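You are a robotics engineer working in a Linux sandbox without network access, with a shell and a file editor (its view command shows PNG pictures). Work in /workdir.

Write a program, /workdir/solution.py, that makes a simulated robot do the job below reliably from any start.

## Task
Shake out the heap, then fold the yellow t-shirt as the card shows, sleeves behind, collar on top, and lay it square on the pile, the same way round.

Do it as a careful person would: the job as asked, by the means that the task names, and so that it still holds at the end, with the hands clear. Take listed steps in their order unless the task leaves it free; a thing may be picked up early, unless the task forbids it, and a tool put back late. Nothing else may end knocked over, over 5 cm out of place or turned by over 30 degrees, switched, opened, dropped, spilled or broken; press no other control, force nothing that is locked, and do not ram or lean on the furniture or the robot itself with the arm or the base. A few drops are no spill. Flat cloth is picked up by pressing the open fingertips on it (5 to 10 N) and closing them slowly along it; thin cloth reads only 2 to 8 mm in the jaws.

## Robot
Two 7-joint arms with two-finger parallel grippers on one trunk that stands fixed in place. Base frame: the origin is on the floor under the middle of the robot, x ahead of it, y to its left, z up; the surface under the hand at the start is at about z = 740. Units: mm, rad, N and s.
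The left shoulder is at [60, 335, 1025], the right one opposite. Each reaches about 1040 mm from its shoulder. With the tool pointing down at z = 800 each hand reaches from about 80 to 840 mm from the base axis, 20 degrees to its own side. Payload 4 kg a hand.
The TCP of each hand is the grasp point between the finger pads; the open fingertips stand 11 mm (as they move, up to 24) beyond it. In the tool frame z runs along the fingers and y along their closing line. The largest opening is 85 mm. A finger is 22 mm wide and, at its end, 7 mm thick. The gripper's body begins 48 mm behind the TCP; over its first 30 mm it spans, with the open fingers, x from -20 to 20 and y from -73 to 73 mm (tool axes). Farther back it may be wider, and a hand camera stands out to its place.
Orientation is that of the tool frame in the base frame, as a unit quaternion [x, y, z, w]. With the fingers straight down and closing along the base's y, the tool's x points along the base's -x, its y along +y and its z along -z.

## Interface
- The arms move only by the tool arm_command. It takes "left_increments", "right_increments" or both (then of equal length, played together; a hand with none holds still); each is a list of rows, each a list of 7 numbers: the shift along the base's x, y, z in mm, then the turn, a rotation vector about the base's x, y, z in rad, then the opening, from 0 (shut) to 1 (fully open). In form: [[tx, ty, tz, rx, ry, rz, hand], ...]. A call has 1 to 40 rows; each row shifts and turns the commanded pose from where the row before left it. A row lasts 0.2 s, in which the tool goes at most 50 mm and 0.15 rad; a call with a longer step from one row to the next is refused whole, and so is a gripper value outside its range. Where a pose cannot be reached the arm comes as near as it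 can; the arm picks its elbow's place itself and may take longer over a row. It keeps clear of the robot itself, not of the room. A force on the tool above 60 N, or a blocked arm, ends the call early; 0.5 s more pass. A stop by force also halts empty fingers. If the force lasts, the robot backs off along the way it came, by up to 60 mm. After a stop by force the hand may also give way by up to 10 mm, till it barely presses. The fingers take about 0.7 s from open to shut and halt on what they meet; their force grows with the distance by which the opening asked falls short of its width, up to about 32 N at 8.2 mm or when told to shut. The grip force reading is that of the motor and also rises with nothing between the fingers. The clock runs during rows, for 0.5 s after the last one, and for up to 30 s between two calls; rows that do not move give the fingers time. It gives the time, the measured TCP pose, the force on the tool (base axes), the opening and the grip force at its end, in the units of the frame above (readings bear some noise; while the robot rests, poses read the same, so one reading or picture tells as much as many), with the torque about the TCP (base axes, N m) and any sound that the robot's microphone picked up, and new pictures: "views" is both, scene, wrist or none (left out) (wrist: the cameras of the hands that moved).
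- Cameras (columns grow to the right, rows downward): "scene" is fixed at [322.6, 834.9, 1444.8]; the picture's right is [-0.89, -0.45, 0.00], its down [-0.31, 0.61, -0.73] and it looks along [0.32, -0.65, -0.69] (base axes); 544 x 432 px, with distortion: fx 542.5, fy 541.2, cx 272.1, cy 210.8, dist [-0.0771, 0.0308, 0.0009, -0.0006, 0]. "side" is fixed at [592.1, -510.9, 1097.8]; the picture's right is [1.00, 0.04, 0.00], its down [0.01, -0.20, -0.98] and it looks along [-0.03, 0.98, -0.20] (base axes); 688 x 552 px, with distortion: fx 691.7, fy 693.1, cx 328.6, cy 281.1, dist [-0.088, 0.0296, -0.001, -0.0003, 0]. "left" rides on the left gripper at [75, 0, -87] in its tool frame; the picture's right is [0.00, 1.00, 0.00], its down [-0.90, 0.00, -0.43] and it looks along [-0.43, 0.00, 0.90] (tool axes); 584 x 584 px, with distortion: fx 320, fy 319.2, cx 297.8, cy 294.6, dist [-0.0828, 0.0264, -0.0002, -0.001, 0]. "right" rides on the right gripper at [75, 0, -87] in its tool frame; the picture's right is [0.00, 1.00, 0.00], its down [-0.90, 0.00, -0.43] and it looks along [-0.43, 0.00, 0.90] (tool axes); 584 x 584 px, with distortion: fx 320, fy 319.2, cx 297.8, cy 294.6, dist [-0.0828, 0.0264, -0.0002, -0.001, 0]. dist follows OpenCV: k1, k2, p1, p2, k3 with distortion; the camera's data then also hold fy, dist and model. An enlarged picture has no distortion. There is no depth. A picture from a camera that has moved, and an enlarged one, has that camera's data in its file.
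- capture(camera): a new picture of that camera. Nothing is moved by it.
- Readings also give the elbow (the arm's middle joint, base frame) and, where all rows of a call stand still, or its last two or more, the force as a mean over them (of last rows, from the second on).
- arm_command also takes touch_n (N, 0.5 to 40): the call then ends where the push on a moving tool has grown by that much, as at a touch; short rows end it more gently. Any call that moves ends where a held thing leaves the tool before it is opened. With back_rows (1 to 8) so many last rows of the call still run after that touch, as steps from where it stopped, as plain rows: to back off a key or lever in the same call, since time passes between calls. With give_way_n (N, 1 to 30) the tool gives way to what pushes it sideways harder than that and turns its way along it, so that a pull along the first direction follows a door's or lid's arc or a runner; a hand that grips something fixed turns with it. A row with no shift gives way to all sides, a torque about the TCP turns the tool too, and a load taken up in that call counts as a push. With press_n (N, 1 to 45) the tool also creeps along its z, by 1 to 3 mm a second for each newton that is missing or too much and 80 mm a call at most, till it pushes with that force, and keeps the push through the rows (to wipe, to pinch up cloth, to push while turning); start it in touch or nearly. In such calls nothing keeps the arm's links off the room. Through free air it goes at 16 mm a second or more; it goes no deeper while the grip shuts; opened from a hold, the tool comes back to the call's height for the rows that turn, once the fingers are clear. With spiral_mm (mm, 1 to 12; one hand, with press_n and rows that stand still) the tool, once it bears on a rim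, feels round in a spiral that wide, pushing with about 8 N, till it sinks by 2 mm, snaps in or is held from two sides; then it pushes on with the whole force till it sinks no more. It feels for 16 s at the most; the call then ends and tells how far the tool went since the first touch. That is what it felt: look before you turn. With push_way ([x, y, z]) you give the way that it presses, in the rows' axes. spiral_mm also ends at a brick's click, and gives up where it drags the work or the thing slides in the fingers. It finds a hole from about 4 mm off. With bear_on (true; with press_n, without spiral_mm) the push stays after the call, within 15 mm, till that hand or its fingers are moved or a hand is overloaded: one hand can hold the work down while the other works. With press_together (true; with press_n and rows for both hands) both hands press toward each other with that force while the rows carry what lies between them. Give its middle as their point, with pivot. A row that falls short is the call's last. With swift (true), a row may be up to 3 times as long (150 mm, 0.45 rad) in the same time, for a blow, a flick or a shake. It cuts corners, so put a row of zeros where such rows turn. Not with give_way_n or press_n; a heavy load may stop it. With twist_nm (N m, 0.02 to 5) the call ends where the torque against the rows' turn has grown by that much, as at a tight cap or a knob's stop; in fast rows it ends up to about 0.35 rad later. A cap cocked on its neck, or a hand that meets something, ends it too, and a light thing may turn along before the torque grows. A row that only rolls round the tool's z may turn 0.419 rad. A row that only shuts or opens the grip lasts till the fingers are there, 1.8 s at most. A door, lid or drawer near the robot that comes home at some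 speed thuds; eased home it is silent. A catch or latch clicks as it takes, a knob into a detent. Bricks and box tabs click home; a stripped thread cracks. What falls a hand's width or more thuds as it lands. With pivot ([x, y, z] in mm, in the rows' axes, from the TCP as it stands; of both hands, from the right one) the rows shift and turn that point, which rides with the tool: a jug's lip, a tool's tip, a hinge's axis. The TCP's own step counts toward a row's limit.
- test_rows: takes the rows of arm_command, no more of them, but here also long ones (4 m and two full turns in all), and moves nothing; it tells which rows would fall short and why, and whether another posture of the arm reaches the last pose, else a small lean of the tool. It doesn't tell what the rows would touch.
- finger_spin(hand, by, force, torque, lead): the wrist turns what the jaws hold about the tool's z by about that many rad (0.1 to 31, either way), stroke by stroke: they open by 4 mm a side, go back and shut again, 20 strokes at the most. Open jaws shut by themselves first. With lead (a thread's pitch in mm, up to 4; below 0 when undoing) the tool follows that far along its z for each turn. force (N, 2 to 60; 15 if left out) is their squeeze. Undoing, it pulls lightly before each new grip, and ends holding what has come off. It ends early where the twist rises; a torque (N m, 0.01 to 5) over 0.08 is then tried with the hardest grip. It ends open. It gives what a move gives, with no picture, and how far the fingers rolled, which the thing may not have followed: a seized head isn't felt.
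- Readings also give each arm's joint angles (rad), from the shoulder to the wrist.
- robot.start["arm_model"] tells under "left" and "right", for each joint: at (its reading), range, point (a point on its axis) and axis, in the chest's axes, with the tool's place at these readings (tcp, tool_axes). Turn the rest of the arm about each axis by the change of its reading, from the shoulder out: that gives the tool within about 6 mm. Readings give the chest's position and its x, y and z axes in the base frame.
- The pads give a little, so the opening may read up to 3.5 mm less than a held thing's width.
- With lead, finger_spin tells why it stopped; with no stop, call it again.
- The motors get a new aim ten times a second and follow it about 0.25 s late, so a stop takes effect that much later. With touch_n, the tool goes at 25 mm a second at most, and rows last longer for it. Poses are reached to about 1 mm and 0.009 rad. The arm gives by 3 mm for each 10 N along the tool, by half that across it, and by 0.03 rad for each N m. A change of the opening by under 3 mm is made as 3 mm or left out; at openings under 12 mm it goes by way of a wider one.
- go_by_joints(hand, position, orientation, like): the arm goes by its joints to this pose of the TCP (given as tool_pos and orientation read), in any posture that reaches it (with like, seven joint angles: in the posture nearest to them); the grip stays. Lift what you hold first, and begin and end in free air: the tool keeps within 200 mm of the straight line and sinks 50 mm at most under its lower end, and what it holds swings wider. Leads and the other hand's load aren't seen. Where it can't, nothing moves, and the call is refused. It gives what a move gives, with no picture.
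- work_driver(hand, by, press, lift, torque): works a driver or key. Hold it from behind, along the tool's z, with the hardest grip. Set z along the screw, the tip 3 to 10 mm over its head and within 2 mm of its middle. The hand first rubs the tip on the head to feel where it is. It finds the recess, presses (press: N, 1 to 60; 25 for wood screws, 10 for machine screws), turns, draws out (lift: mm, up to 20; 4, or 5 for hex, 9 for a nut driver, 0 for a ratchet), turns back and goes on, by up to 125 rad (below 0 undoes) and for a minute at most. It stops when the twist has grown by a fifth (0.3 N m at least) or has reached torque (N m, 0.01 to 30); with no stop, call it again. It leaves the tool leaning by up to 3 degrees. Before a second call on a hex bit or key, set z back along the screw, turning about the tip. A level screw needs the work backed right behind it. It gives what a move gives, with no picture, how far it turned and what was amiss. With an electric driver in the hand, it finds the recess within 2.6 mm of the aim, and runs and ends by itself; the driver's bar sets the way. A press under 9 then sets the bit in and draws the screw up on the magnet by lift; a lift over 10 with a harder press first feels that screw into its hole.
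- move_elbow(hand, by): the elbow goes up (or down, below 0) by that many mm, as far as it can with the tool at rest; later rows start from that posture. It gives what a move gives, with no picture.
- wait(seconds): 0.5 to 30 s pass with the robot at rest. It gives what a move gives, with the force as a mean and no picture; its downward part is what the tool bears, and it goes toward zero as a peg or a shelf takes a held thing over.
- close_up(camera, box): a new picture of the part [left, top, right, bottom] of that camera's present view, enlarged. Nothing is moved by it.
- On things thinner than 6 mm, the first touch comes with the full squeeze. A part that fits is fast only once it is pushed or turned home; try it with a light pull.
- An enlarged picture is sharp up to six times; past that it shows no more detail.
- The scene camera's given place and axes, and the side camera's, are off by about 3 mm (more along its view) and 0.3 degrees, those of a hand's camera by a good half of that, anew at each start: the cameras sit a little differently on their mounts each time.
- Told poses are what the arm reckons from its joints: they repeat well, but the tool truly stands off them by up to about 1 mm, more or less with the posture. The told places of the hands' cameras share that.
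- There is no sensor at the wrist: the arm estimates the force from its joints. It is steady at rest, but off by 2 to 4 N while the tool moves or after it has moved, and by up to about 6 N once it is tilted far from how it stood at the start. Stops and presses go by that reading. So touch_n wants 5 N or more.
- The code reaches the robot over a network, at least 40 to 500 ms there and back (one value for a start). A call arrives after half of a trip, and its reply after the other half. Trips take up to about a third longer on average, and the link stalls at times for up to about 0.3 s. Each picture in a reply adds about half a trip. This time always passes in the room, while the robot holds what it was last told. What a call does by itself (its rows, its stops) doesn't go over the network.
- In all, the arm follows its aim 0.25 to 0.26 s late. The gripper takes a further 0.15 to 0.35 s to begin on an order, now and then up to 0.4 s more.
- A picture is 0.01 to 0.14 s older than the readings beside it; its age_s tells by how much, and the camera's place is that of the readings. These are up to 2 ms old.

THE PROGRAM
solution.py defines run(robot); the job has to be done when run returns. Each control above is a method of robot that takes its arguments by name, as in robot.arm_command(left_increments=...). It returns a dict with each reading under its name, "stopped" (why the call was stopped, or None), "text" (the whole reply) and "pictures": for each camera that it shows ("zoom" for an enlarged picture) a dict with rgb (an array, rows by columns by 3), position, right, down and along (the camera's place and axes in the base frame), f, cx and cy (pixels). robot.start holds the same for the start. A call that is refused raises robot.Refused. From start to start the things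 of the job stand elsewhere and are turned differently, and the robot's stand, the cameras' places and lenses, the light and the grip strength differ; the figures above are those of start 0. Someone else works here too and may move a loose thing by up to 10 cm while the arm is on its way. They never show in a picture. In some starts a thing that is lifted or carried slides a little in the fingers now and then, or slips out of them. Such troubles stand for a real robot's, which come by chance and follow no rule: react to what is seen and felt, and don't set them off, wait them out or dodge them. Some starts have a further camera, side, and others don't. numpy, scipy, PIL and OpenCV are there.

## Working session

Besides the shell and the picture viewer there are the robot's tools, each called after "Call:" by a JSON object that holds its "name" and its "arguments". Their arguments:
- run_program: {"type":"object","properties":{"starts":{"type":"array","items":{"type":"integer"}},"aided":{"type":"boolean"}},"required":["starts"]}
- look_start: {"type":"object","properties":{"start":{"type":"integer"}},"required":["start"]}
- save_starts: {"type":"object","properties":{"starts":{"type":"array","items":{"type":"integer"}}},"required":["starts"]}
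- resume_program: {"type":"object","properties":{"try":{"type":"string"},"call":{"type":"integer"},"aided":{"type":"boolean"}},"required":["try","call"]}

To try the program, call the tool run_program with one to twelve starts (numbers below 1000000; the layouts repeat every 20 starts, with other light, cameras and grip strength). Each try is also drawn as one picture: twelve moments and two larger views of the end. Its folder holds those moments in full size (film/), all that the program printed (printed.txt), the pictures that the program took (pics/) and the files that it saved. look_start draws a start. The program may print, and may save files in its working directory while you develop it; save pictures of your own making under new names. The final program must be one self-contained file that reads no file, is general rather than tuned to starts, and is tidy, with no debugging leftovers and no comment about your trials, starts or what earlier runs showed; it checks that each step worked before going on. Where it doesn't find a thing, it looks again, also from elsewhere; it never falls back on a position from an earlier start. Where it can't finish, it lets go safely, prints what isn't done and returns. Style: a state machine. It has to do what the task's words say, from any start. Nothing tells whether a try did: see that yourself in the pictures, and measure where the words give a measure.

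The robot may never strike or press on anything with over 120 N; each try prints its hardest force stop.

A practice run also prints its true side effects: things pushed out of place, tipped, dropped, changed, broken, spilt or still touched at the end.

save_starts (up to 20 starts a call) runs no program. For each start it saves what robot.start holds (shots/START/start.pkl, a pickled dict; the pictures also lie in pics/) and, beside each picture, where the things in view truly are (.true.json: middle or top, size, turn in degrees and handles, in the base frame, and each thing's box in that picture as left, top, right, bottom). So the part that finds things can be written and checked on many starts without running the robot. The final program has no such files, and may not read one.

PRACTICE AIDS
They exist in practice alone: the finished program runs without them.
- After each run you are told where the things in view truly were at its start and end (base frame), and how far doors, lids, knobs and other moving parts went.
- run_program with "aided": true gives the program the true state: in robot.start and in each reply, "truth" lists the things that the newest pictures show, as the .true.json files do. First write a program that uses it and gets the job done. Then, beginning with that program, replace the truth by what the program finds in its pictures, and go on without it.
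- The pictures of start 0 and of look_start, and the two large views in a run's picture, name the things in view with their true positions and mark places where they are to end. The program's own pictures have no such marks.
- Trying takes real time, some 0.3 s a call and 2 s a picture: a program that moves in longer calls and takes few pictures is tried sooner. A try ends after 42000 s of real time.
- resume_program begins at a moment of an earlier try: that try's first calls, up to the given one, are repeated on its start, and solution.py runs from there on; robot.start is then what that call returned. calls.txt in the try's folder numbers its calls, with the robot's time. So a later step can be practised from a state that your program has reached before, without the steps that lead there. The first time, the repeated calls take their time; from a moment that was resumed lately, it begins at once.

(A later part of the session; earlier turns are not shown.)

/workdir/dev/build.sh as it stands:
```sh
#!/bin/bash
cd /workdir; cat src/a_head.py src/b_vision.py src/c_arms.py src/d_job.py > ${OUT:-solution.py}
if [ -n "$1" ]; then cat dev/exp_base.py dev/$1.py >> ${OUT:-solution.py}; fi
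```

```bash
cd /workdir; sed -n 1,340p src/d_job.py
```

```text
# --------------------------------------------------------------------- job

SIDES = (-1, 1)                               # the robot's right, then its left
UPPER_HALF = np.arange(60.0, 221.0, 20.0)     # stations below the collar at which the width is read


class State(enum.Enum):
    SURVEY = "find the pile, the card and the table's edge"
    ASSESS = "find the shirt"
    SHAKE = "shake out the heap"
    SPREAD = "lay the shirt flat, face down"
    DRAW_UP = "draw the sleeves onto the table"
    FOLD_SLEEVE = "fold a side in with its sleeve"
    FOLD_CORNER = "fold a side in at the hem"
    FOLD_HEM = "fold the hem up to the collar"
    TURN_OVER = "turn the shirt over onto the pile"
    INSPECT = "check the shirt on the pile"
    LAY_AGAIN = "lay the shirt square on the pile"
    DONE = "done"


class GiveUp(Exception):
    """The job can't be finished."""


def both(frame, along, z, spacing, yaws, leans=((0.0, 0.0), (0.0, 0.0))):
    """Poses of the two hands side by side across the frame, the left one on its left."""
    return {hand: within_reach(hand, pose(frame.at(along, side * spacing / 2), z, yaw, lean))
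            for hand, side, yaw, lean in zip(HANDS, (1, -1), yaws, leans)}


def at_height(points, z):
    return np.column_stack([points, np.full(len(points), z)])


class Job:
    MAX_VISITS = {State.SHAKE: 14, State.SPREAD: 12, State.TURN_OVER: 5, State.ASSESS: 40}
    RIGHT_REST = pose((470, -150), 1020, 30, unit(30) * 5)
    LEFT_REST = pose((400, 760), 1120, 45)
    RIGHT_HAND_LIMIT = 400.0        # the y beyond which the right arm gets in the left one's way
    TIP_GRIP = (50.0, 20.0)         # opening, and how far in from the edge the pinch is set
    HEM_GRIP = (40.0, 16.0)
    CROSS_GRIP = (28.0, 10.0)
    SLEEVE_GRIP = (32.0, 10.0)
    CORNER_GRIP = (28.0, 8.0)
    STRIP_GRIP, STRIP_SPACINGS, STRIP_TILTS = (36.0, 13.0), (80.0, 110.0), (-20.0, 28.0)
    PACKET_GRIP, PACKET_SPACING = (56.0, 16.0), 122.0
    PILE_GRIP = (36.0, 10.0)         # shallow, so as not to catch the shirt below
    SHAKE_SPACING = 440.0
    SHAKE_PATH = ((165, 1175), (175, 1080), (310, 910), (450, 815), (570, 790))
    CARD_MARGIN = 10.0
    DRAW_SPACING, SLEEVES_OVERHANG = 170.0, 65.0
    FIRST_HALF_WIDTH, STRIP_WIDTH = 93.0, 177.0
    SIDE_SLANT = 0.05
    SIDE_APEX = (0.42, 1.0)
    SIDE_RELEASE = 40.0
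    SIDE_GIVE = 7.0
    CORNER_TURN, CORNER_OVER, CORNER_SHORT = 45.0, {-1: 27.0, 1: 15.0}, 16.0
    CORNER_APEX, CORNER_RELEASE = 48.0, (15.0, 26.0)
    HEM_HALF, HEM_BEND, HEM_ASKEW, HEM_ASIDE = 228.0, 15.0, 7.0, 9.0
    HEM_RELEASE = (50.0, 14.0)
    MOST_OVERHANG = 25.0
    PACKET_TILTS, PACKET_TOE = (-15.0, 20.0), 12.0
    PILE_LEAN, PILE_FAR, PILE_DIP, PILE_BOW, PILE_NEAR = 10.0, 150.0, 20.0, 30.0, -115.0
    PILE_ASIDE = -3.0
    PILE_RELEASE = (56.0, 36.0, 34.0, 0.0)

    def __init__(self, robot):
        self.robot = robot
        self.arms = Arms(robot)
        self.visits = dict.fromkeys(State, 0)
        self.pile = self.pile_top = self.card = self.edge = None
        self.cloth = self.hem = self.top = self.look_again = None
        self.side = None
        self.corners_done = set()
        self.spreads = 0
        self.face_up = self.face_known = False

    def run(self):
        steps = {State.SURVEY: self.survey, State.ASSESS: self.assess, State.SHAKE: self.shake,
                 State.SPREAD: self.spread, State.DRAW_UP: self.draw_up, State.FOLD_SLEEVE: self.fold_sleeve,
                 State.FOLD_CORNER: self.fold_corner, State.FOLD_HEM: self.fold_hem,
                 State.TURN_OVER: self.turn_over, State.INSPECT: self.inspect,
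                 State.LAY_AGAIN: self.lay_again}
        state = State.SURVEY
        try:
            while state is not State.DONE:
                self.visits[state] += 1
                if self.visits[state] > self.MAX_VISITS.get(state, 24):
                    raise GiveUp("it was tried too often")
                try:
                    state = self.attempt(state, steps[state])
                except (Trouble, ValueError, self.robot.Refused) as trouble:
                    print(f"Trouble in '{state.value}': {trouble}.")
                    self.put_down()
                    state = State.SURVEY if self.pile is None else State.ASSESS
        except GiveUp as reason:
            self.put_down()
            print(f"Not done: {state.value}, and what follows it: {reason}.")

    def attempt(self, state, step):
        """Do a step and tell the next; a missed pinch is tried again after a new look."""
        try:
            return step()
        except Missed as missed:
            print(f"Missed in '{state.value}': {missed}.")
            if state in (State.SHAKE, State.SPREAD, State.DRAW_UP) or self.arms.misses > 3:
                return State.ASSESS
            self.look_again()
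            return state

    def grip(self, usual):
        """Opening and inset of a pinch; each miss makes them larger."""
        return np.add(usual, np.multiply((6, 9), self.arms.misses % 4))

    # ---- looking

    def look(self, y=390.0, level=TABLE + 2):
        """The shirt, seen by the left hand's camera from above the table at that y, or from elsewhere."""
        self.look_again = partial(self.look, y, level)
        for point in ((492, y), (502, 600), (462, 150)):
            over = within_reach("left", pose(point, 1200, 0, (8, 0)))
            self.arms.move(Way({"left": over, "right": self.RIGHT_REST}, opening=FULL_OPENING))
            self.arms.unwind()
            cloth = Plan(self.arms.picture("left"), level).shirt()
            if cloth is not None:
                low, high = cloth.outline.min(0) - 40, cloth.outline.max(0) + 40
                corners = list(itertools.product(*zip(low, high)))
                cloth = Plan(self.arms.picture("left", at_height(corners, level)), level).shirt()
            if cloth is not None:
                self.cloth = cloth
                return cloth
        raise GiveUp("the shirt isn't to be seen on the table")

    def view_pile(self, point):
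        """An enlarged picture of the pile's place from above that point."""
        over = within_reach("right", pose(point - [58, 0], 1130, 0, (8, 0)))
        self.arms.move(Way({"right": over}, opening=FULL_OPENING))
        self.arms.unwind()
        corners = [self.pile.at(along, across) for along in (-170, 170) for across in (-170, 170)]
        return self.arms.picture("right", at_height(corners, self.pile_top))

    def find_pile(self):
        """Place, direction and height of the top shirt, from two views a step apart."""
        self.pile_top = self.pile_top or TABLE + 50
        for point in ((440, -60), (560, -200), (620, 20)):
            over = within_reach("right", pose(point, 1110, 0, (10, 0)))
            self.arms.move(Way({"right": over}, opening=FULL_OPENING))
            top = Plan(self.arms.picture("right"), self.pile_top).pile_top()
            if top is None:
                continue
            self.pile = top.box(0)
            pictures = [self.view_pile(self.pile.origin + [0, step]) for step in (-130, 0)]
            tops = [Plan(picture, self.pile_top).pile_top() for picture in pictures]
            if None in tops:
                continue
            eyes = [np.asarray(picture["position"]) for picture in pictures]
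            rays = [(top.middle - eye[:2]) / (eye[2] - self.pile_top) for top, eye in zip(tops, eyes)]
            self.pile_top += (tops[0].middle[1] - tops[1].middle[1]) / (rays[0][1] - rays[1][1])
            top = Plan(pictures[1], self.pile_top).pile_top()
            self.pile_top += 9      # the outline lies below the rounded top
            boxes = [top.box(about) for about in (0, 90, 180, 270)]
            self.pile = max((box for box in boxes if box.length > box.width), key=top.neckline)
            return
        self.pile = None
        raise GiveUp("the pile isn't to be seen")

    def level_at(self, point):
        return self.pile_top if self.pile.distance(point) < 30 else TABLE

    def free_depth(self, low, high):
        """The x up to which the table is free between these values of y."""
        near = self.card[(self.card[:, 1] > low) & (self.card[:, 1] < high)]
        return near[:, 0].min(initial=850.0)

    def room_ahead(self, points):
        """How far the nearest of these points lies short of the card."""
        return min(self.free_depth(y - 20, y + 20) - x for x, y in points)

    def overhang(self, hem):
        """How far the collar hangs over the table's edge when the hem lies at that point."""
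        return self.edge - (hem - self.top.ahead * SHIRT_LENGTH)[0]

    def flat_place(self):
        """Where the hem is to lie: clear of card and pile, within reach, and the collar on the table."""
        board = Box(self.pile.origin, self.pile.angle, 255, 255)
        best = (math.inf, None)
        for angle, y in itertools.product(range(-20, 21, 2), range(300, 521, 10)):
            line = Frame(np.array([self.edge + 16.0, y]), angle)
            line.origin[1] -= 220 * line.ahead[1]
            along, across = line.local(self.card)
            room = along[abs(across) < SHIRT_WIDTH / 2 + 12].min(initial=math.inf) - self.CARD_MARGIN
            hem = Frame(line.at(min(room, SHIRT_LENGTH)), angle)
            tips = np.array([hem.at(SLEEVE_TIP[0] - SHIRT_LENGTH, side * SLEEVE_TIP[1]) for side in (-1, 1)])
            right_side = [tips[0], hem.at(-280, -210), *(hem.at(-s, -SHIRT_WIDTH / 2) for s in (0, 80, 160))]
            reach, wrist = (norm(hem.at(-15, across) - SHOULDERS["right"][:2]) for across in (-60, -325))
            overhang = self.edge - hem.at(-SHIRT_LENGTH)[0]
            cost = (0.5 * max(overhang + 15, 0) + 0.6 * max(overhang - 35, 0)
                    + 0.8 * max(self.edge + 40 - tips[:, 0].min(), 0)
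                    + 10 * max(25 - board.distance(right_side).min(), 0)
                    + 0.6 * max(wrist - 730, 0) + 10 * max(reach - 975, 0) + 0.4 * abs(angle) + 0.02 * y)
            if cost < best[0]:
                best = (cost, hem)
        return best[1]

    def find_top(self, hem):
        """The middle of the flat shirt's top edge, pointing down to the hem."""
        axis = self.cloth.middle_line(hem, np.arange(-230.0, -39.0, 10.0))
        along, across = axis.local(self.cloth.outline)
        points = [self.cloth.outline[np.argmin(np.where(abs(across - side * 55) < 35, along, 0))]
                  for side in (-1, 1)]
        neck = np.mean(points, 0)
        if neck[0] < self.edge + 2:
            return Frame(axis.at(-SHIRT_LENGTH + 5), axis.angle)
        return Frame(neck, heading(axis.at(-60) - neck))

    def lies_flat(self, hem):
        """Whether the shirt lies fully open, its hem away from the robot."""
        if abs(wrap(hem.angle)) > 30:
            return False
        top = self.find_top(hem)
        length = top.local(hem.origin)[0]
        body = self.cloth.sides(top, np.arange(210.0, length - 30, 10.0))
        across = top.local(self.cloth.outline)[1]
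        return (length > SHIRT_LENGTH - 50 and np.ptp(body, axis=1).min() > SHIRT_WIDTH - 30
                and min(across.max(), -across.min()) > SHIRT_WIDTH / 2 - 5)

    # ---- moving cloth

    def put_down(self):
        """Lay whatever is still held on the free part of the table, and lift the hands."""
        arms = self.arms
        for _ in range(3):
            try:
                held = [hand for hand in HANDS if arms.holds(hand)]
                idle = [hand for hand in HANDS if hand not in held]
                if idle:
                    arms.move(Way(arms.offset(idle), opening=40),
                              Way({h: arms.offset([h], up=max(900 - arms.pose[h][2], 0))[h] for h in idle}))
                if held:
                    self.lay_loose(held)
                return
            except (Trouble, self.robot.Refused) as trouble:
                print(f"Trouble in putting the shirt down: {trouble}.")

    def lay_loose(self, held):
        """Let go of what lies on the table; trail what hangs out along its free strip first."""
        arms = self.arms
        middle = np.mean([arms.pose[hand][:3] for hand in held], 0)
        if middle[2] > TABLE + 130 or self.pile.distance(middle[:2]) < 30:
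            x = self.sideways_line().origin[0] - (70 if "right" in held else 0)
            path = [(middle[:2], 1175), *((np.array([x, y]), z) for y, z in self.SHAKE_PATH)]
            if len(held) == 1:
                hand, = held
                aside = {"right": self.RIGHT_REST} if hand == "left" else {"left": self.LEFT_REST}
                ways = [{hand: within_reach(hand, pose(place, z, 30))} for place, z in path]
                arms.move(Way(aside), *map(Way, ways))
            else:
                arms.move(*(Way(arms.offset(held, place - middle[:2], z - middle[2])) for place, z in path))
        elif middle[2] > TABLE + 40:
            arms.move(Way(arms.offset(held, up=TABLE + 30 - middle[2]), step=25))
        arms.let_go(held, 50)

    def shake_between(self, poses):
        """Flick what hangs from both hands to and fro."""
        back = {hand: shifted(target, (-70, 0)) for hand, target in poses.items()}
        self.arms.carry(*(Way(p, step=140) for p in (poses, back, back, poses, poses, back, back, poses, poses)),
                        swift=True)

    def arc(self, goals, height, count):
        """Ways along an arch of that height from where the hands are."""
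        ways = []
        for part in np.linspace(0, 1, count + 1)[1:]:
            share = 0.3 * (1 - math.cos(math.pi * part)) + 0.4 * part
            lift = height * math.sin(math.pi * part)
            start = self.arms.pose
            ways.append(Way({hand: within_reach(hand, shifted(start[hand] + (goal - start[hand]) * share, up=lift))
                             for hand, goal in goals.items()}))
        return ways

    def sideways_line(self, y=0.0):
        """A line along the table's free strip, with the left hand to go on its far side."""
        middle = min((self.edge + self.free_depth(170, 520)) / 2 - 12, 535)
        return Frame(np.array([middle, y]), -90)

    # ---- states

    def survey(self):
        self.arms.move(Way({"left": pose((492, 400), 1200, 0, (8, 0)), "right": self.RIGHT_REST},
                           opening=FULL_OPENING))
        plan = Plan(self.arms.picture("left"), TABLE)
        self.edge = plan.table_edge()
        self.card = plan.card()
        if self.card is None:
            self.card = np.empty((0, 2))
        self.find_pile()
        if abs(wrap(self.pile.angle)) > 60:
            raise GiveUp("the pile points a way that the hands can't lay a shirt")
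        return State.ASSESS

    def assess(self):
        cloth = self.look()
        hem = self.hem = cloth.hem()
        if hem is None:
            return State.SHAKE
        extent = -hem.local(cloth.outline)[0].min()
        short = extent < SHIRT_LENGTH - 80 and hem.at(-extent)[0] > self.edge + 10
        if not self.face_known:
            if short:
                # A top that has flopped over shows the other face than the rest.
                self.face_up = cloth.neckline(hem) < 0.4
            else:
                self.face_up = cloth.neckline(Frame(hem.origin, hem.angle + 180)) > 0.52
        if self.face_up or short or not self.lies_flat(hem):
            return State.SPREAD if self.spreads < 4 else State.SHAKE
        self.top = self.find_top(hem)
        self.side, self.corners_done = -1, set()
        if (self.overhang(hem.origin) > self.SLEEVES_OVERHANG and self.draw_grips()[1] > 25
                and self.visits[State.DRAW_UP] <= self.visits[State.SPREAD]):
            return State.DRAW_UP
        return State.FOLD_SLEEVE

    def heap_grips(self, inset):
        """Pinch poses at the two corners within reach that lie widest apart; misses lead on to others."""
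        pairs = itertools.combinations(self.cloth.corners(self.edge + 15), 2)
        pairs = [(right, left) for right, left in pairs if norm(left - right) > 150]
        pairs.sort(key=lambda p: 3 * max(p[0][1] - self.RIGHT_HAND_LIMIT, 0) - norm(p[1] - p[0]))
        for right, left in pairs[self.arms.misses // 2:]:
            line = heading(left - right)
            points = (left - unit(line) * inset, right + unit(line) * inset)
            with contextlib.suppress(Trouble):
                return {hand: pinch_pose(hand, point, self.level_at(point), line)
                        for hand, point in zip(HANDS, points)}
        raise GiveUp("the heap shows no corners to take it by")

    def shake(self):
        arms = self.arms
        self.face_known, self.spreads = False, 0
        opening, inset = self.grip(self.TIP_GRIP)
        targets = self.heap_grips(inset)
```

```bash
cd /workdir; sed -n 340,660p src/d_job.py
```

```text
        targets = self.heap_grips(inset)
        arms.pinch(targets, opening, clearance=135)
        yaws = np.array([90, np.clip(targets["right"][3], -90, 100)])
        front, high = Frame(np.array([520.0, 380.0]), 0), 1185
        spacing = np.clip(norm(targets["left"][:2] - targets["right"][:2]) - 10, 290, 390)
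        arms.move(Way(arms.offset(HANDS, up=50), step=25), Way(both(front, 0, high, spacing, yaws)))
        slack = arms.tension()
        while spacing < self.SHAKE_SPACING and arms.tension() - slack < 4.0:
            spacing = min(spacing + 50, self.SHAKE_SPACING)
            arms.move(Way(both(front, 0, high, spacing, yaws)))
        if arms.tension() - slack >= 4.0:
            spacing -= 25
        self.shake_between(both(front, 0, high, spacing, yaws))
        line = self.sideways_line()
        leans = (unit(0) * 20, unit(75) * 36)
        narrowing = (790, 910, 1080), (min(320, spacing - 20), spacing - 20, spacing)
        arms.move(Way(both(Frame(line.at(-300), -45), 0, high, spacing, yaws - [45, 0], ((0, 0), leans[1]))),
                  *(Way(both(line, -y, z, np.interp(z, *narrowing), yaws - [85, 0], leans))
                    for y, z in self.SHAKE_PATH))
        arms.let_go(HANDS, 60)
        return State.ASSESS

    def spread(self):
        arms, hem = self.arms, self.hem
        self.face_known = False
        self.spreads += 1
        place = self.flat_place()
        # Which hand takes which corner decides the face that comes to lie on top.
        crossed = self.face_up
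        line = hem.angle + (-90 if crossed else 90)
        direct = abs(wrap(line - 90)) < 115
        if not direct:
            crossed, line = not crossed, line + 180
        line = 90 + wrap(line - 90)
        opening, inset = self.grip(self.CROSS_GRIP if crossed else self.HEM_GRIP)
        sides = np.array([-1, 1] if crossed else [1, -1])
        if crossed:
            # A pinch across the very corner turns over without leaving a band along the hem.
            outline = self.cloth.rounded(4)
            outward = [unit(hem.angle + side * 45) for side in sides]
            points = [outline[np.argmax(outline @ way)] - way * inset for way in outward]
            askew = sides * 45
            yaws = line - 180 * (line + askew > 165)
            held, sweep = (inset + opening / 2) * 0.7 + 30, 30
            spacing = min(SHIRT_WIDTH - 1.41 * (inset + opening / 4), norm(points[0] - points[1]) + 10)
        else:
            yaws = np.full(2, line if line < 135 else line - 180)
            points = self.cloth.grip_points(hem, inset, np.ptp(self.cloth.sides(hem, [-25])) - 44)
            askew = np.array([0, 40 if line > 135 else 0])
            held, sweep = inset + opening / 2, 0
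            spacing = norm(points[0] - points[1])
            spacing += np.clip(SHIRT_WIDTH - 48 - spacing, -4, 12)
        try:
            targets = {hand: pinch_pose(hand, point, TABLE, yaw)
                       for hand, point, yaw in zip(HANDS, points, yaws + askew)}
        except Trouble:
            return State.SHAKE
        arms.pinch(targets, opening)
        yaws = yaws + 90 - line
        start_yaws = np.array([targets[hand][3] for hand in HANDS])
        front = Frame(np.array([480.0, 370.0]), 0)
        halfway = Frame((np.mean(points, 0) + [520, 370]) / 2, 0.4 * (line - 90))
        arms.move(Way(arms.offset(HANDS, up=40), step=20),
                  Way(both(halfway, 0, 930, spacing, 0.4 * start_yaws + 0.6 * yaws, ((0, 0), unit(60) * 20))),
                  Way(both(front, 0, 1220, spacing, yaws)))
        self.shake_between(both(front, 0, 1220, spacing, yaws))
        if not direct:
            line = self.sideways_line(230)
            arms.move(*(Way(both(line, along, z, spacing, yaws - 90))
                        for along, z in ((-200, 1210), (-260, 1120), (-230, 950), (0, TABLE + 25))))
            arms.let_go(HANDS, opening)
            self.face_up, self.face_known = self.face_up != crossed, True
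            return State.ASSESS
        behind = Frame(place.at((self.edge - 55 - place.origin[0]) / place.ahead[0]), 0)
        yaws_there, leans = yaws + place.angle, (place.ahead * 20, (0, 0))
        end = Way(both(place, -held, TABLE + 12, spacing, yaws_there, leans), step=25)
        arms.carry(Way(both(behind, 0, 1200, spacing, yaws)), Way(both(behind, 0, 1050, spacing, yaws)),
                   Way(both(place, -held - 60, 800, spacing, yaws_there, leans), step=110), end, swift=True)
        arms.let_go(HANDS, opening, place.ahead * sweep)
        return State.ASSESS

    def draw_grips(self):
        """Two points on the flat shirt's hem, and how far they can be drawn toward the card."""
        points = self.cloth.grip_points(self.hem, self.grip(self.STRIP_GRIP)[1], self.DRAW_SPACING)
        return points, min(self.overhang(self.hem.origin) - self.MOST_OVERHANG, self.room_ahead(points) - 24)

    def draw(self, distance, height):
        """Pull the held hem along at that height, the hands leaning back from the card."""
        arms, ahead = self.arms, self.top.ahead
        drawn = {hand: within_reach(hand, arms.pose[hand] + pose(ahead * distance, height, 0, ahead * 15))
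                 for hand in HANDS}
        arms.carry(Way(arms.offset(HANDS, up=10), step=15), Way(drawn, step=15))

    def draw_up(self):
        opening, _ = self.grip(self.STRIP_GRIP)
        points, distance = self.draw_grips()
        self.arms.pinch({hand: pinch_pose(hand, point, TABLE, self.hem.angle + 90)
                         for hand, point in zip(HANDS, points)}, opening)
        with contextlib.suppress(Slipped):
            self.draw(distance, 12)
        self.arms.let_go(HANDS, 28)
        return State.ASSESS

    def reach(self, side, stations):
        """How far out that side of the shirt lies, at these distances below its top."""
        return side * self.cloth.sides(self.top, stations)[:, max(side, 0)]

    def strip_width(self):
        return float(np.median(self.reach(-1, UPPER_HALF) + self.reach(1, UPPER_HALF)))

    def hem_corner(self, side):
        """The outermost point of that side near the hem, and how far out it lies."""
        outline = self.cloth.rounded(6)
        outline = outline[self.top.local(outline)[0] > 280]
        if not len(outline):
            raise Trouble("the shirt no longer lies at full length")
        corner = outline[np.argmax(outline @ (self.top.left * side + 0.2 * self.top.ahead))]
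        return corner, side * self.top.local(corner)[1]

    def next_fold(self):
        """Look, and tell what is still to be folded in."""
        self.look()
        for self.side in SIDES:
            if self.reach(self.side, UPPER_HALF[:5]).max() > FOLDED_WIDTH / 2 + 40:
                return State.FOLD_SLEEVE
        self.top.origin = self.cloth.middle_line(self.top, UPPER_HALF).at(140) - 140 * self.top.ahead
        width = self.strip_width()
        if abs(width - FOLDED_WIDTH) > 50:
            raise Trouble("the sides didn't fold in to the card's width")
        for self.side in SIDES:
            if self.hem_corner(self.side)[1] - width / 2 > (40 if self.side in self.corners_done else -5):
                return State.FOLD_CORNER
        self.top = self.cloth.middle_line(self.top, UPPER_HALF)
        return State.FOLD_HEM

    def carry_edge(self, ways, opening, sweep=(0.0, 0.0)):
        """Carry what the left hand holds and let go; the next look tells if it slipped out early."""
        with contextlib.suppress(Slipped):
            self.arms.move(*ways)
        self.arms.let_go(["left"], opening, sweep)
        return self.next_fold()

    def fold_sleeve(self):
        """Carry the sleeve across; the side follows it most of the way to the hem."""
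        top, side = self.top, self.side
        out = top.left * side
        opening, inset = self.grip(self.SLEEVE_GRIP)
        board = Box(self.pile.origin, self.pile.angle, 250, 250)
        outline = self.cloth.rounded(10)
        outline = outline[(top.local(outline)[0] < 200) & (outline[:, 0] > self.edge + 25)]
        point = outline[np.argmax(outline @ out)] - out * inset
        while board.distance(point + out * opening / 2) < 18:
            point -= out * 3
        self.arms.pinch({"left": pinch_pose("left", point, TABLE, top.angle)}, opening)
        half = self.FIRST_HALF_WIDTH
        if side == SIDES[1]:
            # The second side makes up the width, as far as the collar stays in the middle.
            half = np.clip(self.STRIP_WIDTH - np.median(self.reach(-side, UPPER_HALF[:3])), 78, 94)
        radius = side * top.local(point)[1] - half - self.SIDE_GIVE
        across = -2 * radius * (out + top.ahead * self.SIDE_SLANT)
        share, rise = self.SIDE_APEX
        path = ((0.3 * share, 0.65 * rise * radius), (share, rise * radius), (1, self.SIDE_RELEASE))
        return self.carry_edge([Way({"left": pose(point + across * part, TABLE + z, top.angle)}, step=28)
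                                for part, z in path], opening)

    def fold_corner(self):
        top, side = self.top, self.side
        out = top.left * side
        opening, inset = self.grip(self.CORNER_GRIP)
        corner, reach = self.hem_corner(side)
        self.arms.pinch({"left": pinch_pose("left", corner - out * inset, TABLE, top.angle, 28)}, opening)
        self.corners_done.add(side)
        length = self.cloth.ends(top, 0, 40)[1]
        across = (self.strip_width() - min(reach + 20, SHIRT_WIDTH / 2) + inset + opening / 2 + 2
                  - self.CORNER_OVER[side])
        height, sweep = self.CORNER_RELEASE
        goal = pose(top.at(length - self.CORNER_SHORT, side * across), TABLE + height,
                    top.angle + side * self.CORNER_TURN, top.ahead * 22 + out * 35)
        return self.carry_edge(self.arc({"left": goal}, self.CORNER_APEX, 8), opening, -out * sweep)

    def strip_grips(self, opening, inset):
        """Two points on the strip's end, clear of its sides and of the card, and their inset."""
        cloth, top = self.cloth, self.top
        width = np.ptp(cloth.sides(top, [cloth.ends(top, 0, 50)[1] - 25]))
        spacing = np.clip(width - 50, *self.STRIP_SPACINGS)
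        inset += max(opening / 2 + 12 - self.room_ahead(cloth.grip_points(top, inset, spacing)), 0)
        return cloth.grip_points(top, inset, spacing), inset

    def fold_hem(self):
        arms, top = self.arms, self.top
        opening, inset = self.grip(self.STRIP_GRIP)
        points, inset = self.strip_grips(opening, inset)
        along, across = top.local(points)
        hem, spacing = along.mean() + inset, np.ptp(across)
        targets = {hand: pinch_pose(hand, point, TABLE + 3, top.angle + 90, tilt)
                   for hand, point, tilt in zip(HANDS, points, self.STRIP_TILTS)}
        arms.pinch(targets, opening)
        # Folded over the table's edge, the shirt would fall; so it is first drawn toward the card.
        draw = max(min(self.overhang(top.at(hem)) - self.MOST_OVERHANG, self.room_ahead(points) - 8), 0)
        top = self.top = Frame(top.at(draw), top.angle)
        height, sweep = self.HEM_RELEASE
        landing = hem - 2 * self.HEM_HALF + self.HEM_BEND + inset + opening / 2
        goals = {}
        for hand, side, tilt in zip(HANDS, (1, -1), self.STRIP_TILTS):
            targets[hand] = shifted(targets[hand], top.ahead * draw)
            place = top.at(landing + side * self.HEM_ASKEW / 2, self.HEM_ASIDE + side * spacing / 2)
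            yaw = 2 * (top.angle + 90) - targets[hand][3]
            goals[hand] = within_reach(hand, pose(place, TABLE + height, yaw, unit(yaw) * tilt))
        try:
            if draw:
                self.draw(draw, 25)
            arms.carry(*self.arc(goals, 145 - height / 2, 12))
        except Slipped as slipped:
            print(f"The hem slipped: {slipped}.")
            if top.local(arms.pose["left"][:2])[0] > landing + 120:
                back = {hand: shifted(target, top.ahead * -opening, 15) for hand, target in targets.items()}
                arms.move(*self.arc(back, 0.3 * norm(back["left"][:2] - arms.pose["left"][:2]), 12))
                arms.let_go(HANDS, opening, top.ahead * 15)
                return self.next_fold()
            arms.move(Way(goals, step=25))
        arms.let_go(HANDS, opening, top.ahead * -sweep)
        cloth = self.look(top.at(FOLDED_LENGTH)[1], TABLE + 14)
        fold, width = cloth.ends(top, 0, 50)[1], cloth.box(top.angle).width
        if abs(hem - self.HEM_HALF - fold) > 45 or width > FOLDED_WIDTH + 45:
            raise Trouble("the hem didn't come to lie at the collar")
        return State.TURN_OVER

    def lay_on_pile(self, toward_fold, level, grip, thickness=1.0):
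        """Lift the packet by its fold and draw it onto the pile from the far side."""
        arms = self.arms
        opening, inset = grip
        fold = self.cloth.ends(toward_fold, 0, 50)[1]
        stations = fold - np.arange(20.0, 171.0, 10.0)
        on_table = sum(toward_fold.at(station)[0] > self.edge + 10 for station in stations)
        axis = self.cloth.middle_line(toward_fold, stations[:max(on_table, 6)])
        left, right = sorted(self.cloth.grip_points(axis, inset, self.PACKET_SPACING), key=lambda p: -p[1])
        start = Frame((left + right) / 2, wrap(axis.angle, 180))
        targets = {hand: pinch_pose(hand, point, level, start.angle + 90, tilt)
                   for hand, point, tilt in zip(HANDS, (left, right), self.PACKET_TILTS)}
        arms.pinch(targets, opening, thickness=thickness)
        tilts = np.array([targets[hand][4:] @ start.left for hand in HANDS])
        skew = (left - right) @ axis.ahead
        held = inset + opening / 2
        hanging = FOLDED_LENGTH + 5 - held
        high = self.pile_top + hanging + 40

        def over(frame, along, z, collar, toe=1.0, lean=0.0):
            """The hands' poses with the collar lying behind (-1), below (0) or ahead of them (1)."""
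            leans = [frame.left * tilt + frame.ahead * lean
                     for tilt in tilts + np.array([-1, 1]) * self.PACKET_TOE * toe]
            poses = both(frame, along, z, self.PACKET_SPACING, [frame.angle + 90] * 2, leans)
            # Each hand keeps its own distance from the collar, so that the shirt hangs plumb.
            turn = math.pi / 2 * collar
            return {hand: shifted(poses[hand], frame.ahead * -math.sin(turn) * side * skew / 2,
                                  math.cos(turn) * side * skew / 2) for hand, side in zip(HANDS, (1, -1))}

        pile = Frame(self.pile.at(0, self.PILE_ASIDE), self.pile.angle)
        collar = -round(axis.ahead @ start.ahead)
        arms.carry(Way(over(start, 8 * collar, level + 37, collar, 0), step=18),
                   Way(over(start, 50 * collar, level + 132, collar / 2, 0.5)),
                   Way(over(start, 70 * collar, high, 0)), Way(over(pile, self.PILE_FAR, high, 0), step=35))
        # The ends dip behind the pile; its edge then draws both halves taut.
        opening, height, sweep, rise = self.PILE_RELEASE
        first, last = np.array([self.PILE_FAR, hanging - self.PILE_DIP]), np.array([held + self.PILE_NEAR, height])
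        ways = []
        for part in np.linspace(0, 1, 9):
            along, z = first + (last - first) * part + [0, 0.63 * self.PILE_BOW * math.sin(math.pi * part)]
            ways.append(Way(over(pile, along, self.pile_top + z, part, 1 - part, self.PILE_LEAN * part), step=20))
        arms.carry(*ways)
        arms.let_go(HANDS, opening, pile.ahead * -sweep, rise)
        return State.INSPECT

    def turn_over(self):
        self.find_pile()
        return self.lay_on_pile(self.top, TABLE + 8, self.PACKET_GRIP, 1.0 if self.arms.misses else 4.0)

    def look_on_pile(self):
        self.look_again = self.look_on_pile
        self.arms.move(Way({"left": pose((600, 400), 1000, 45)}, opening=FULL_OPENING))
        self.cloth = Plan(self.view_pile(self.pile.origin), self.pile_top + 16).shirt()
        if self.cloth is None:
            raise Trouble("the shirt isn't on the pile")
        return self.cloth

    def inspect(self):
        cloth, pile = self.look_on_pile(), self.pile
        box = cloth.box(pile.angle)
        size = max(abs(box.length - pile.length), abs(box.width - pile.width))
        shift = max(map(abs, pile.local(box.origin)))
        turn = abs(wrap(box.angle - pile.angle))
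        if size > 1.6 * TOLERANCE:
            raise Trouble("the shirt has come unfolded on the pile")
        square = shift + turn < TOLERANCE
        if not square and not self.visits[State.LAY_AGAIN]:
            return State.LAY_AGAIN
        print(f"The shirt is {box.width:.0f} x {box.length:.0f} mm, "
              f"{shift:.0f} mm and {turn:.0f} degrees off the pile.")
        for done, what in ((size < TOLERANCE, "it hasn't the size of the others"),
                           (square, "it doesn't lie square on the pile"),
                           (cloth.neckline(pile) > 0.4, "its collar doesn't show in the middle")):
            if not done:
                print(f"Not done: {what}.")
        return State.DONE

    def lay_again(self):
        return self.lay_on_pile(self.cloth.box(self.pile.angle + 180), self.pile_top + 10, self.PILE_GRIP)


def run(robot):
    Job(robot).run()
```

```bash
cd /workdir; dev/build.sh; awk 'length>120{print FILENAME": "FNR": "length}' solution.py; python3 -m pyflakes solution.py 2>&1 | head; python3 - <<'E'
import re
s=open('solution.py').read()
names=set(re.findall(r'\b[A-Z][A-Z_]{2,}\b',s))
print([n for n in names if len(re.findall(r'\b'+n+r'\b',s))<2])
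defs=re.findall(r'def (\w+)',s)
print([n for n in defs if len(re.findall(r'\b'+n+r'\b',s))<2])
E
wc -l solution.py; python3 dev/fake2.py 19 13 2 2>&1 | grep -v -E "gap|j2|sing|go_by" | tail -20; dev/build.sh; tail -5 solution.py
```

```text
python3.13: No module named pyflakes
['TCP', 'INTER_LINEAR', 'MORPH_CLOSE', 'MORPH_ELLIPSE']
[]
1161 solution.py
== 19
The shirt is 179 x 217 mm, 11 mm and 2 degrees off the pile.
   time 156 calls 63 pile (array([552.,  -5.]), -7.0)
== 13
The shirt is 179 x 218 mm, 11 mm and 1 degrees off the pile.
   time 148 calls 57 pile (array([526.,  -3.]), 15.0)
== 2
The shirt is 179 x 218 mm, 11 mm and 1 degrees off the pile.
   time 143 calls 57 pile (array([613.,  -4.]), 10.0)
        return self.lay_on_pile(self.cloth.box(self.pile.angle + 180), self.pile_top + 10, self.PILE_GRIP)


def run(robot):
    Job(robot).run()
```

Call:
{"name": "run_program", "arguments": {"starts": [219,204,214,213,218,211,200,201,202,203,205,206]}}

```text
start 219: the program ran to its end; ended at 208 s after 95 calls; force stops 0; side effects: none; picture: runs/022_start219/film.png
truly, at the start (base frame, mm): small yellow t-shirt middle [563.0, 421.0, 772.0], its own corners (two of the hem, then the upper outer ends) [[642.0, 425.0, 741.0], [570.0, 416.0, 741.0], [514.0, 519.0, 741.0], [618.0, 344.0, 741.0]], the middle of its top edge [479.0, 443.0, 745.0], 20% lying open; small folded blue t-shirt middle [552.0, -5.0, 785.0], turned -97.0 degrees; small folded cream t-shirt middle [550.0, -20.0, 764.0], turned -99.0 degrees; shirt pile board middle [550.0, -10.0, 747.0], turned -98.0 degrees; t-shirt folding card middle [859.0, 400.0, 873.0], turned -73.0 degrees
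truly, at the end (base frame, mm): small yellow t-shirt middle [545.0, -6.0, 811.0], its own corners (two of the hem, then the upper outer ends) [[635.0, 10.0, 808.0], [650.0, -53.0, 808.0], [573.0, 8.0, 823.0], [563.0, -7.0, 816.0]], the middle of its top edge [656.0, -26.0, 804.0], 28% lying open; t-shirt folding card middle [859.0, 400.0, 873.0], turned -73.0 degrees; small folded blue t-shirt middle [552.0, -5.0, 785.0], turned -97.0 degrees; small folded cream t-shirt middle [550.0, -20.0, 764.0], turned -99.0 degrees; shirt pile board middle [550.0, -10.0, 747.0], turned -98.0 degrees
The shirt is 206 x 220 mm, 5 mm and 3 degrees off the pile.

start 204: the program ran to its end; ended at 211 s after 95 calls; force stops 0; side effects: none; picture: runs/022_start204/film.png
truly, at the start (base frame, mm): small yellow t-shirt middle [569.0, 439.0, 772.0], its own corners (two of the hem, then the upper outer ends) [[490.0, 434.0, 741.0], [562.0, 443.0, 741.0], [618.0, 341.0, 741.0], [514.0, 516.0, 741.0]], the middle of its top edge [653.0, 417.0, 745.0], 20% lying open; small folded blue t-shirt middle [536.0, -6.0, 785.0], turned -97.0 degrees; small folded cream t-shirt middle [533.0, -21.0, 764.0], turned -100.0 degrees; shirt pile board middle [534.0, -11.0, 747.0], turned -99.0 degrees; t-shirt folding card middle [863.0, 342.0, 873.0], turned -81.0 degrees
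truly, at the end (base frame, mm): small yellow t-shirt middle [510.0, 0.0, 810.0], its own corners (two of the hem, then the upper outer ends) [[622.0, 10.0, 809.0], [604.0, -46.0, 806.0], [539.0, 47.0, 814.0], [511.0, -43.0, 813.0]], the middle of its top edge [612.0, -1.0, 813.0], 24% lying open; t-shirt folding card middle [863.0, 342.0, 873.0], turned -81.0 degrees; small folded blue t-shirt middle [536.0, -6.0, 785.0], turned -97.0 degrees; small folded cream t-shirt middle [533.0, -21.0, 764.0], turned -100.0 degrees; shirt pile board middle [534.0, -11.0, 747.0], turned -99.0 degrees
The shirt is 177 x 207 mm, 16 mm and 3 degrees off the pile.

start 214: the program ran to its end; ended at 187 s after 94 calls; force stops 0; side effects: none; picture: runs/022_start214/film.png
truly, at the start (base frame, mm): small yellow t-shirt middle [569.0, 439.0, 772.0], its own corners (two of the hem, then the upper outer ends) [[490.0, 434.0, 741.0], [562.0, 443.0, 741.0], [618.0, 341.0, 741.0], [514.0, 516.0, 741.0]], the middle of its top edge [653.0, 417.0, 745.0], 20% lying open; small folded blue t-shirt middle [575.0, -8.0, 785.0], turned -110.0 degrees; small folded cream t-shirt middle [569.0, -12.0, 764.0], turned -113.0 degrees; shirt pile board middle [572.0, -12.0, 747.0], turned -112.0 degrees
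truly, at the end (base frame, mm): small yellow t-shirt middle [565.0, -2.0, 811.0], its own corners (two of the hem, then the upper outer ends) [[658.0, -23.0, 806.0], [645.0, -80.0, 801.0], [610.0, 18.0, 812.0], [563.0, -47.0, 813.0]], the middle of its top edge [665.0, -32.0, 799.0], 24% lying open; t-shirt folding card middle [885.0, 447.0, 873.0], turned -90.0 degrees; small folded blue t-shirt middle [575.0, -8.0, 785.0], turned -110.0 degrees; small folded cream t-shirt middle [569.0, -12.0, 764.0], turned -113.0 degrees; shirt pile board middle [572.0, -12.0, 747.0], turned -112.0 degrees
The shirt is 173 x 219 mm, 1 mm and 4 degrees off the pile.

start 213: the program ran to its end; ended at 225 s after 95 calls; force stops 0; side effects: none; picture: runs/022_start213/film.png
truly, at the start (base frame, mm): small yellow t-shirt middle [563.0, 421.0, 772.0], its own corners (two of the hem, then the upper outer ends) [[642.0, 425.0, 741.0], [570.0, 416.0, 741.0], [514.0, 519.0, 741.0], [618.0, 344.0, 741.0]], the middle of its top edge [479.0, 443.0, 745.0], 20% lying open; small folded blue t-shirt middle [526.0, -3.0, 785.0], turned -75.0 degrees; small folded cream t-shirt middle [528.0, -5.0, 764.0], turned -77.0 degrees; shirt pile board middle [526.0, -8.0, 747.0], turned -76.0 degrees
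truly, at the end (base frame, mm): small yellow t-shirt middle [514.0, -8.0, 813.0], its own corners (two of the hem, then the upper outer ends) [[595.0, 37.0, 799.0], [598.0, 0.0, 809.0], [547.0, 8.0, 836.0], [560.0, -5.0, 812.0]], the middle of its top edge [621.0, 32.0, 797.0], 26% lying open; t-shirt folding card middle [876.0, 457.0, 873.0], turned -77.0 degrees; small folded blue t-shirt middle [526.0, -3.0, 785.0], turned -75.0 degrees; small folded cream t-shirt middle [528.0, -5.0, 764.0], turned -77.0 degrees; shirt pile board middle [526.0, -8.0, 747.0], turned -76.0 degrees
The shirt is 180 x 226 mm, 3 mm and 2 degrees off the pile.

start 218: the program ran to its end; ended at 196 s after 95 calls; force stops 0; side effects: none; picture: runs/022_start218/film.png
truly, at the start (base frame, mm): small yellow t-shirt middle [563.0, 421.0, 772.0], its own corners (two of the hem, then the upper outer ends) [[642.0, 425.0, 741.0], [570.0, 416.0, 741.0], [514.0, 519.0, 741.0], [618.0, 344.0, 741.0]], the middle of its top edge [479.0, 443.0, 745.0], 20% lying open; small folded blue t-shirt middle [607.0, -14.0, 785.0], turned -83.0 degrees; small folded cream t-shirt middle [610.0, -18.0, 764.0], turned -85.0 degrees; shirt pile board middle [607.0, -19.0, 747.0], turned -84.0 degrees
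truly, at the end (base frame, mm): small yellow t-shirt middle [586.0, -16.0, 813.0], its own corners (two of the hem, then the upper outer ends) [[681.0, 0.0, 797.0], [664.0, -30.0, 809.0], [595.0, 46.0, 822.0], [602.0, -33.0, 806.0]], the middle of its top edge [696.0, -4.0, 797.0], 24% lying open; t-shirt folding card middle [895.0, 357.0, 873.0], turned -76.0 degrees; small folded blue t-shirt middle [607.0, -14.0, 785.0], turned -83.0 degrees; small folded cream t-shirt middle [610.0, -18.0, 764.0], turned -85.0 degrees; shirt pile board middle [607.0, -19.0, 747.0], turned -84.0 degrees
The shirt is 176 x 216 mm, 8 mm and 2 degrees off the pile.

start 211: the program ran to its end; ended at 311 s after 140 calls; force stops 0; side effects: none; picture: runs/022_start211/film.png
truly, at the start (base frame, mm): small yellow t-shirt middle [563.0, 421.0, 772.0], its own corners (two of the hem, then the upper outer ends) [[642.0, 425.0, 741.0], [570.0, 416.0, 741.0], [514.0, 519.0, 741.0], [618.0, 344.0, 741.0]], the middle of its top edge [479.0, 443.0, 745.0], 20% lying open; small folded blue t-shirt middle [600.0, -15.0, 785.0], turned -74.0 degrees; small folded cream t-shirt middle [602.0, -18.0, 764.0], turned -77.0 degrees; shirt pile board middle [600.0, -20.0, 747.0], turned -76.0 degrees; t-shirt folding card middle [872.0, 411.0, 873.0], turned -84.0 degrees
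truly, at the end (base frame, mm): small yellow t-shirt middle [591.0, -14.0, 813.0], its own corners (two of the hem, then the upper outer ends) [[649.0, 60.0, 810.0], [657.0, -26.0, 806.0], [607.0, 40.0, 824.0], [641.0, 1.0, 827.0]], the middle of its top edge [707.0, 21.0, 796.0], 27% lying open; t-shirt folding card middle [872.0, 411.0, 873.0], turned -84.0 degrees; small folded blue t-shirt middle [599.0, -15.0, 785.0], turned -74.0 degrees; small folded cream t-shirt middle [602.0, -18.0, 764.0], turned -77.0 degrees; shirt pile board middle [600.0, -20.0, 747.0], turned -76.0 degrees
Trouble in 'lay the shirt flat, face down': stopped in row 10 (right hand): the held thing left the tool; the commanded pose is now the measured one.
The shirt is 186 x 237 mm, 7 mm and 1 degrees off the pile.

start 200: the program ran to its end; ended at 188 s after 95 calls; force stops 0; side effects: none; picture: runs/022_start200/film.png
truly, at the start (base frame, mm): small yellow t-shirt middle [569.0, 439.0, 772.0], its own corners (two of the hem, then the upper outer ends) [[490.0, 434.0, 741.0], [562.0, 443.0, 741.0], [618.0, 341.0, 741.0], [514.0, 516.0, 741.0]], the middle of its top edge [653.0, 417.0, 745.0], 20% lying open; small folded blue t-shirt middle [511.0, -29.0, 785.0], turned -92.0 degrees; small folded cream t-shirt middle [509.0, -40.0, 764.0], turned -95.0 degrees; shirt pile board middle [509.0, -34.0, 747.0], turned -93.0 degrees
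truly, at the end (base frame, mm): small yellow t-shirt middle [496.0, -27.0, 811.0], its own corners (two of the hem, then the upper outer ends) [[602.0, -12.0, 803.0], [603.0, -60.0, 804.0], [520.0, 32.0, 823.0], [508.0, -85.0, 808.0]], the middle of its top edge [605.0, -20.0, 804.0], 24% lying open; t-shirt folding card middle [899.0, 372.0, 873.0], turned -79.0 degrees; small folded blue t-shirt middle [511.0, -29.0, 785.0], turned -92.0 degrees; small folded cream t-shirt middle [509.0, -40.0, 764.0], turned -95.0 degrees; shirt pile board middle [509.0, -34.0, 747.0], turned -93.0 degrees
The shirt is 168 x 220 mm, 1 mm and 3 degrees off the pile.

start 201: the program ran to its end; ended at 192 s after 95 calls; force stops 0; side effects: none; picture: runs/022_start201/film.png
truly, at the start (base frame, mm): small yellow t-shirt middle [563.0, 421.0, 772.0], its own corners (two of the hem, then the upper outer ends) [[642.0, 425.0, 741.0], [570.0, 416.0, 741.0], [514.0, 519.0, 741.0], [618.0, 344.0, 741.0]], the middle of its top edge [479.0, 443.0, 745.0], 20% lying open; small folded blue t-shirt middle [505.0, -7.0, 785.0], turned -79.0 degrees; small folded cream t-shirt middle [507.0, -9.0, 764.0], turned -82.0 degrees; shirt pile board middle [505.0, -12.0, 747.0], turned -80.0 degrees
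truly, at the end (base frame, mm): small yellow t-shirt middle [492.0, -13.0, 812.0], its own corners (two of the hem, then the upper outer ends) [[581.0, 38.0, 801.0], [583.0, -55.0, 810.0], [484.0, -15.0, 806.0], [539.0, -3.0, 824.0]], the middle of its top edge [602.0, 5.0, 797.0], 26% lying open; t-shirt folding card middle [853.0, 397.0, 873.0], turned -108.0 degrees; small folded blue t-shirt middle [505.0, -7.0, 785.0], turned -79.0 degrees; small folded cream t-shirt middle [507.0, -9.0, 764.0], turned -82.0 degrees; shirt pile board middle [505.0, -12.0, 747.0], turned -80.0 degrees
truly, parts that move: teal gift mailer front wall turns from 90 (shut) to 0 (open) degrees: 0 at the start, 0 to 0 on the way, 0 at the end
The shirt is 191 x 221 mm, 5 mm and 2 degrees off the pile.

start 202: the program ran to its end; ended at 234 s after 101 calls; force stops 0; side effects: none; picture: runs/022_start202/film.png
truly, at the start (base frame, mm): small yellow t-shirt middle [569.0, 439.0, 772.0], its own corners (two of the hem, then the upper outer ends) [[490.0, 434.0, 741.0], [562.0, 443.0, 741.0], [618.0, 341.0, 741.0], [514.0, 516.0, 741.0]], the middle of its top edge [653.0, 417.0, 745.0], 20% lying open; small folded blue t-shirt middle [613.0, -4.0, 785.0], turned -80.0 degrees; small folded cream t-shirt middle [615.0, -6.0, 764.0], turned -83.0 degrees; shirt pile board middle [613.0, -9.0, 747.0], turned -82.0 degrees
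truly, at the end (base frame, mm): small yellow t-shirt middle [592.0, -16.0, 810.0], its own corners (two of the hem, then the upper outer ends) [[706.0, 68.0, 806.0], [685.0, -8.0, 807.0], [638.0, -17.0, 819.0], [597.0, -55.0, 814.0]], the middle of its top edge [698.0, -19.0, 799.0], 25% lying open; small folded blue t-shirt middle [613.0, -4.0, 785.0], turned -80.0 degrees; small folded cream t-shirt middle [615.0, -6.0, 764.0], turned -83.0 degrees; t-shirt folding card middle [945.0, 442.0, 873.0], turned -91.0 degrees; shirt pile board middle [613.0, -9.0, 747.0], turned -82.0 degrees
Missed in 'fold a side in at the hem': the left hand caught too little cloth.
The shirt is 181 x 224 mm, 7 mm and 1 degrees off the pile.

start 203: the program ran to its end; ended at 213 s after 101 calls; force stops 0; side effects: none; picture: runs/022_start203/film.png
truly, at the start (base frame, mm): small yellow t-shirt middle [569.0, 439.0, 772.0], its own corners (two of the hem, then the upper outer ends) [[490.0, 434.0, 741.0], [562.0, 443.0, 741.0], [618.0, 341.0, 741.0], [514.0, 516.0, 741.0]], the middle of its top edge [653.0, 417.0, 745.0], 20% lying open; small folded blue t-shirt middle [615.0, -6.0, 785.0], turned -107.0 degrees; small folded cream t-shirt middle [610.0, -13.0, 764.0], turned -110.0 degrees; shirt pile board middle [612.0, -10.0, 747.0], turned -108.0 degrees
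truly, at the end (base frame, mm): small yellow t-shirt middle [598.0, -9.0, 809.0], its own corners (two of the hem, then the upper outer ends) [[708.0, -5.0, 803.0], [684.0, -80.0, 803.0], [627.0, -26.0, 810.0], [608.0, -38.0, 815.0]], the middle of its top edge [703.0, -40.0, 801.0], 26% lying open; t-shirt folding card middle [866.0, 476.0, 873.0], turned -102.0 degrees; small folded blue t-shirt middle [615.0, -6.0, 785.0], turned -107.0 degrees; small folded cream t-shirt middle [610.0, -13.0, 764.0], turned -110.0 degrees; shirt pile board middle [612.0, -10.0, 747.0], turned -108.0 degrees
Missed in 'fold a side in at the hem': the left hand caught too little cloth.
The shirt is 183 x 220 mm, 6 mm and 0 degrees off the pile.

start 205: the program ran to its end; ended at 209 s after 94 calls; force stops 0; side effects: none; picture: runs/022_start205/film.png
truly, at the start (base frame, mm): small yellow t-shirt middle [563.0, 421.0, 772.0], its own corners (two of the hem, then the upper outer ends) [[642.0, 425.0, 741.0], [570.0, 416.0, 741.0], [514.0, 519.0, 741.0], [618.0, 344.0, 741.0]], the middle of its top edge [479.0, 443.0, 745.0], 20% lying open; small folded blue t-shirt middle [559.0, -3.0, 785.0], turned -87.0 degrees; small folded cream t-shirt middle [559.0, -10.0, 764.0], turned -90.0 degrees; shirt pile board middle [558.0, -8.0, 747.0], turned -89.0 degrees
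truly, at the end (base frame, mm): small yellow t-shirt middle [543.0, -6.0, 812.0], its own corners (two of the hem, then the upper outer ends) [[643.0, 8.0, 811.0], [619.0, -35.0, 812.0], [555.0, 48.0, 812.0], [582.0, -26.0, 823.0]], the middle of its top edge [658.0, 0.0, 798.0], 25% lying open; t-shirt folding card middle [912.0, 369.0, 873.0], turned -100.0 degrees; small folded blue t-shirt middle [559.0, -3.0, 785.0], turned -87.0 degrees; small folded cream t-shirt middle [559.0, -10.0, 764.0], turned -90.0 degrees; shirt pile board middle [558.0, -8.0, 747.0], turned -89.0 degrees
truly, parts that move: teal gift mailer left front ear turns from 90 (shut) to 0 (open) degrees: -0 at the start, -0 to -0 on the way, -0 at the end; teal gift mailer front wall turns from 90 (shut) to 0 (open) degrees: 0 at the start, 0 to 0 on the way, 0 at the end; teal gift mailer right front ear turns from 90 (shut) to 0 (open) degrees: -0 at the start, -0 to -0 on the way, -0 at the end
The shirt is 176 x 222 mm, 5 mm and 1 degrees off the pile.

start 206: the program ran to its end; ended at 200 s after 94 calls; force stops 0; side effects: none; picture: runs/022_start206/film.png
truly, at the start (base frame, mm): small yellow t-shirt middle [563.0, 421.0, 772.0], its own corners (two of the hem, then the upper outer ends) [[642.0, 425.0, 741.0], [570.0, 416.0, 741.0], [514.0, 519.0, 741.0], [618.0, 344.0, 741.0]], the middle of its top edge [479.0, 443.0, 745.0], 20% lying open; small folded blue t-shirt middle [596.0, -9.0, 785.0], turned -73.0 degrees; small folded cream t-shirt middle [598.0, -12.0, 764.0], turned -76.0 degrees; shirt pile board middle [596.0, -14.0, 747.0], turned -74.0 degrees
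truly, at the end (base frame, mm): small yellow t-shirt middle [587.0, -5.0, 811.0], its own corners (two of the hem, then the upper outer ends) [[668.0, 43.0, 807.0], [678.0, -18.0, 806.0], [587.0, 51.0, 821.0], [637.0, -12.0, 811.0]], the middle of its top edge [696.0, 39.0, 797.0], 27% lying open; t-shirt folding card middle [890.0, 355.0, 873.0], turned -92.0 degrees; small folded blue t-shirt middle [596.0, -9.0, 785.0], turned -73.0 degrees; small folded cream t-shirt middle [598.0, -12.0, 764.0], turned -76.0 degrees; shirt pile board middle [596.0, -14.0, 747.0], turned -74.0 degrees
The shirt is 182 x 230 mm, 5 mm and 5 degrees off the pile.
```

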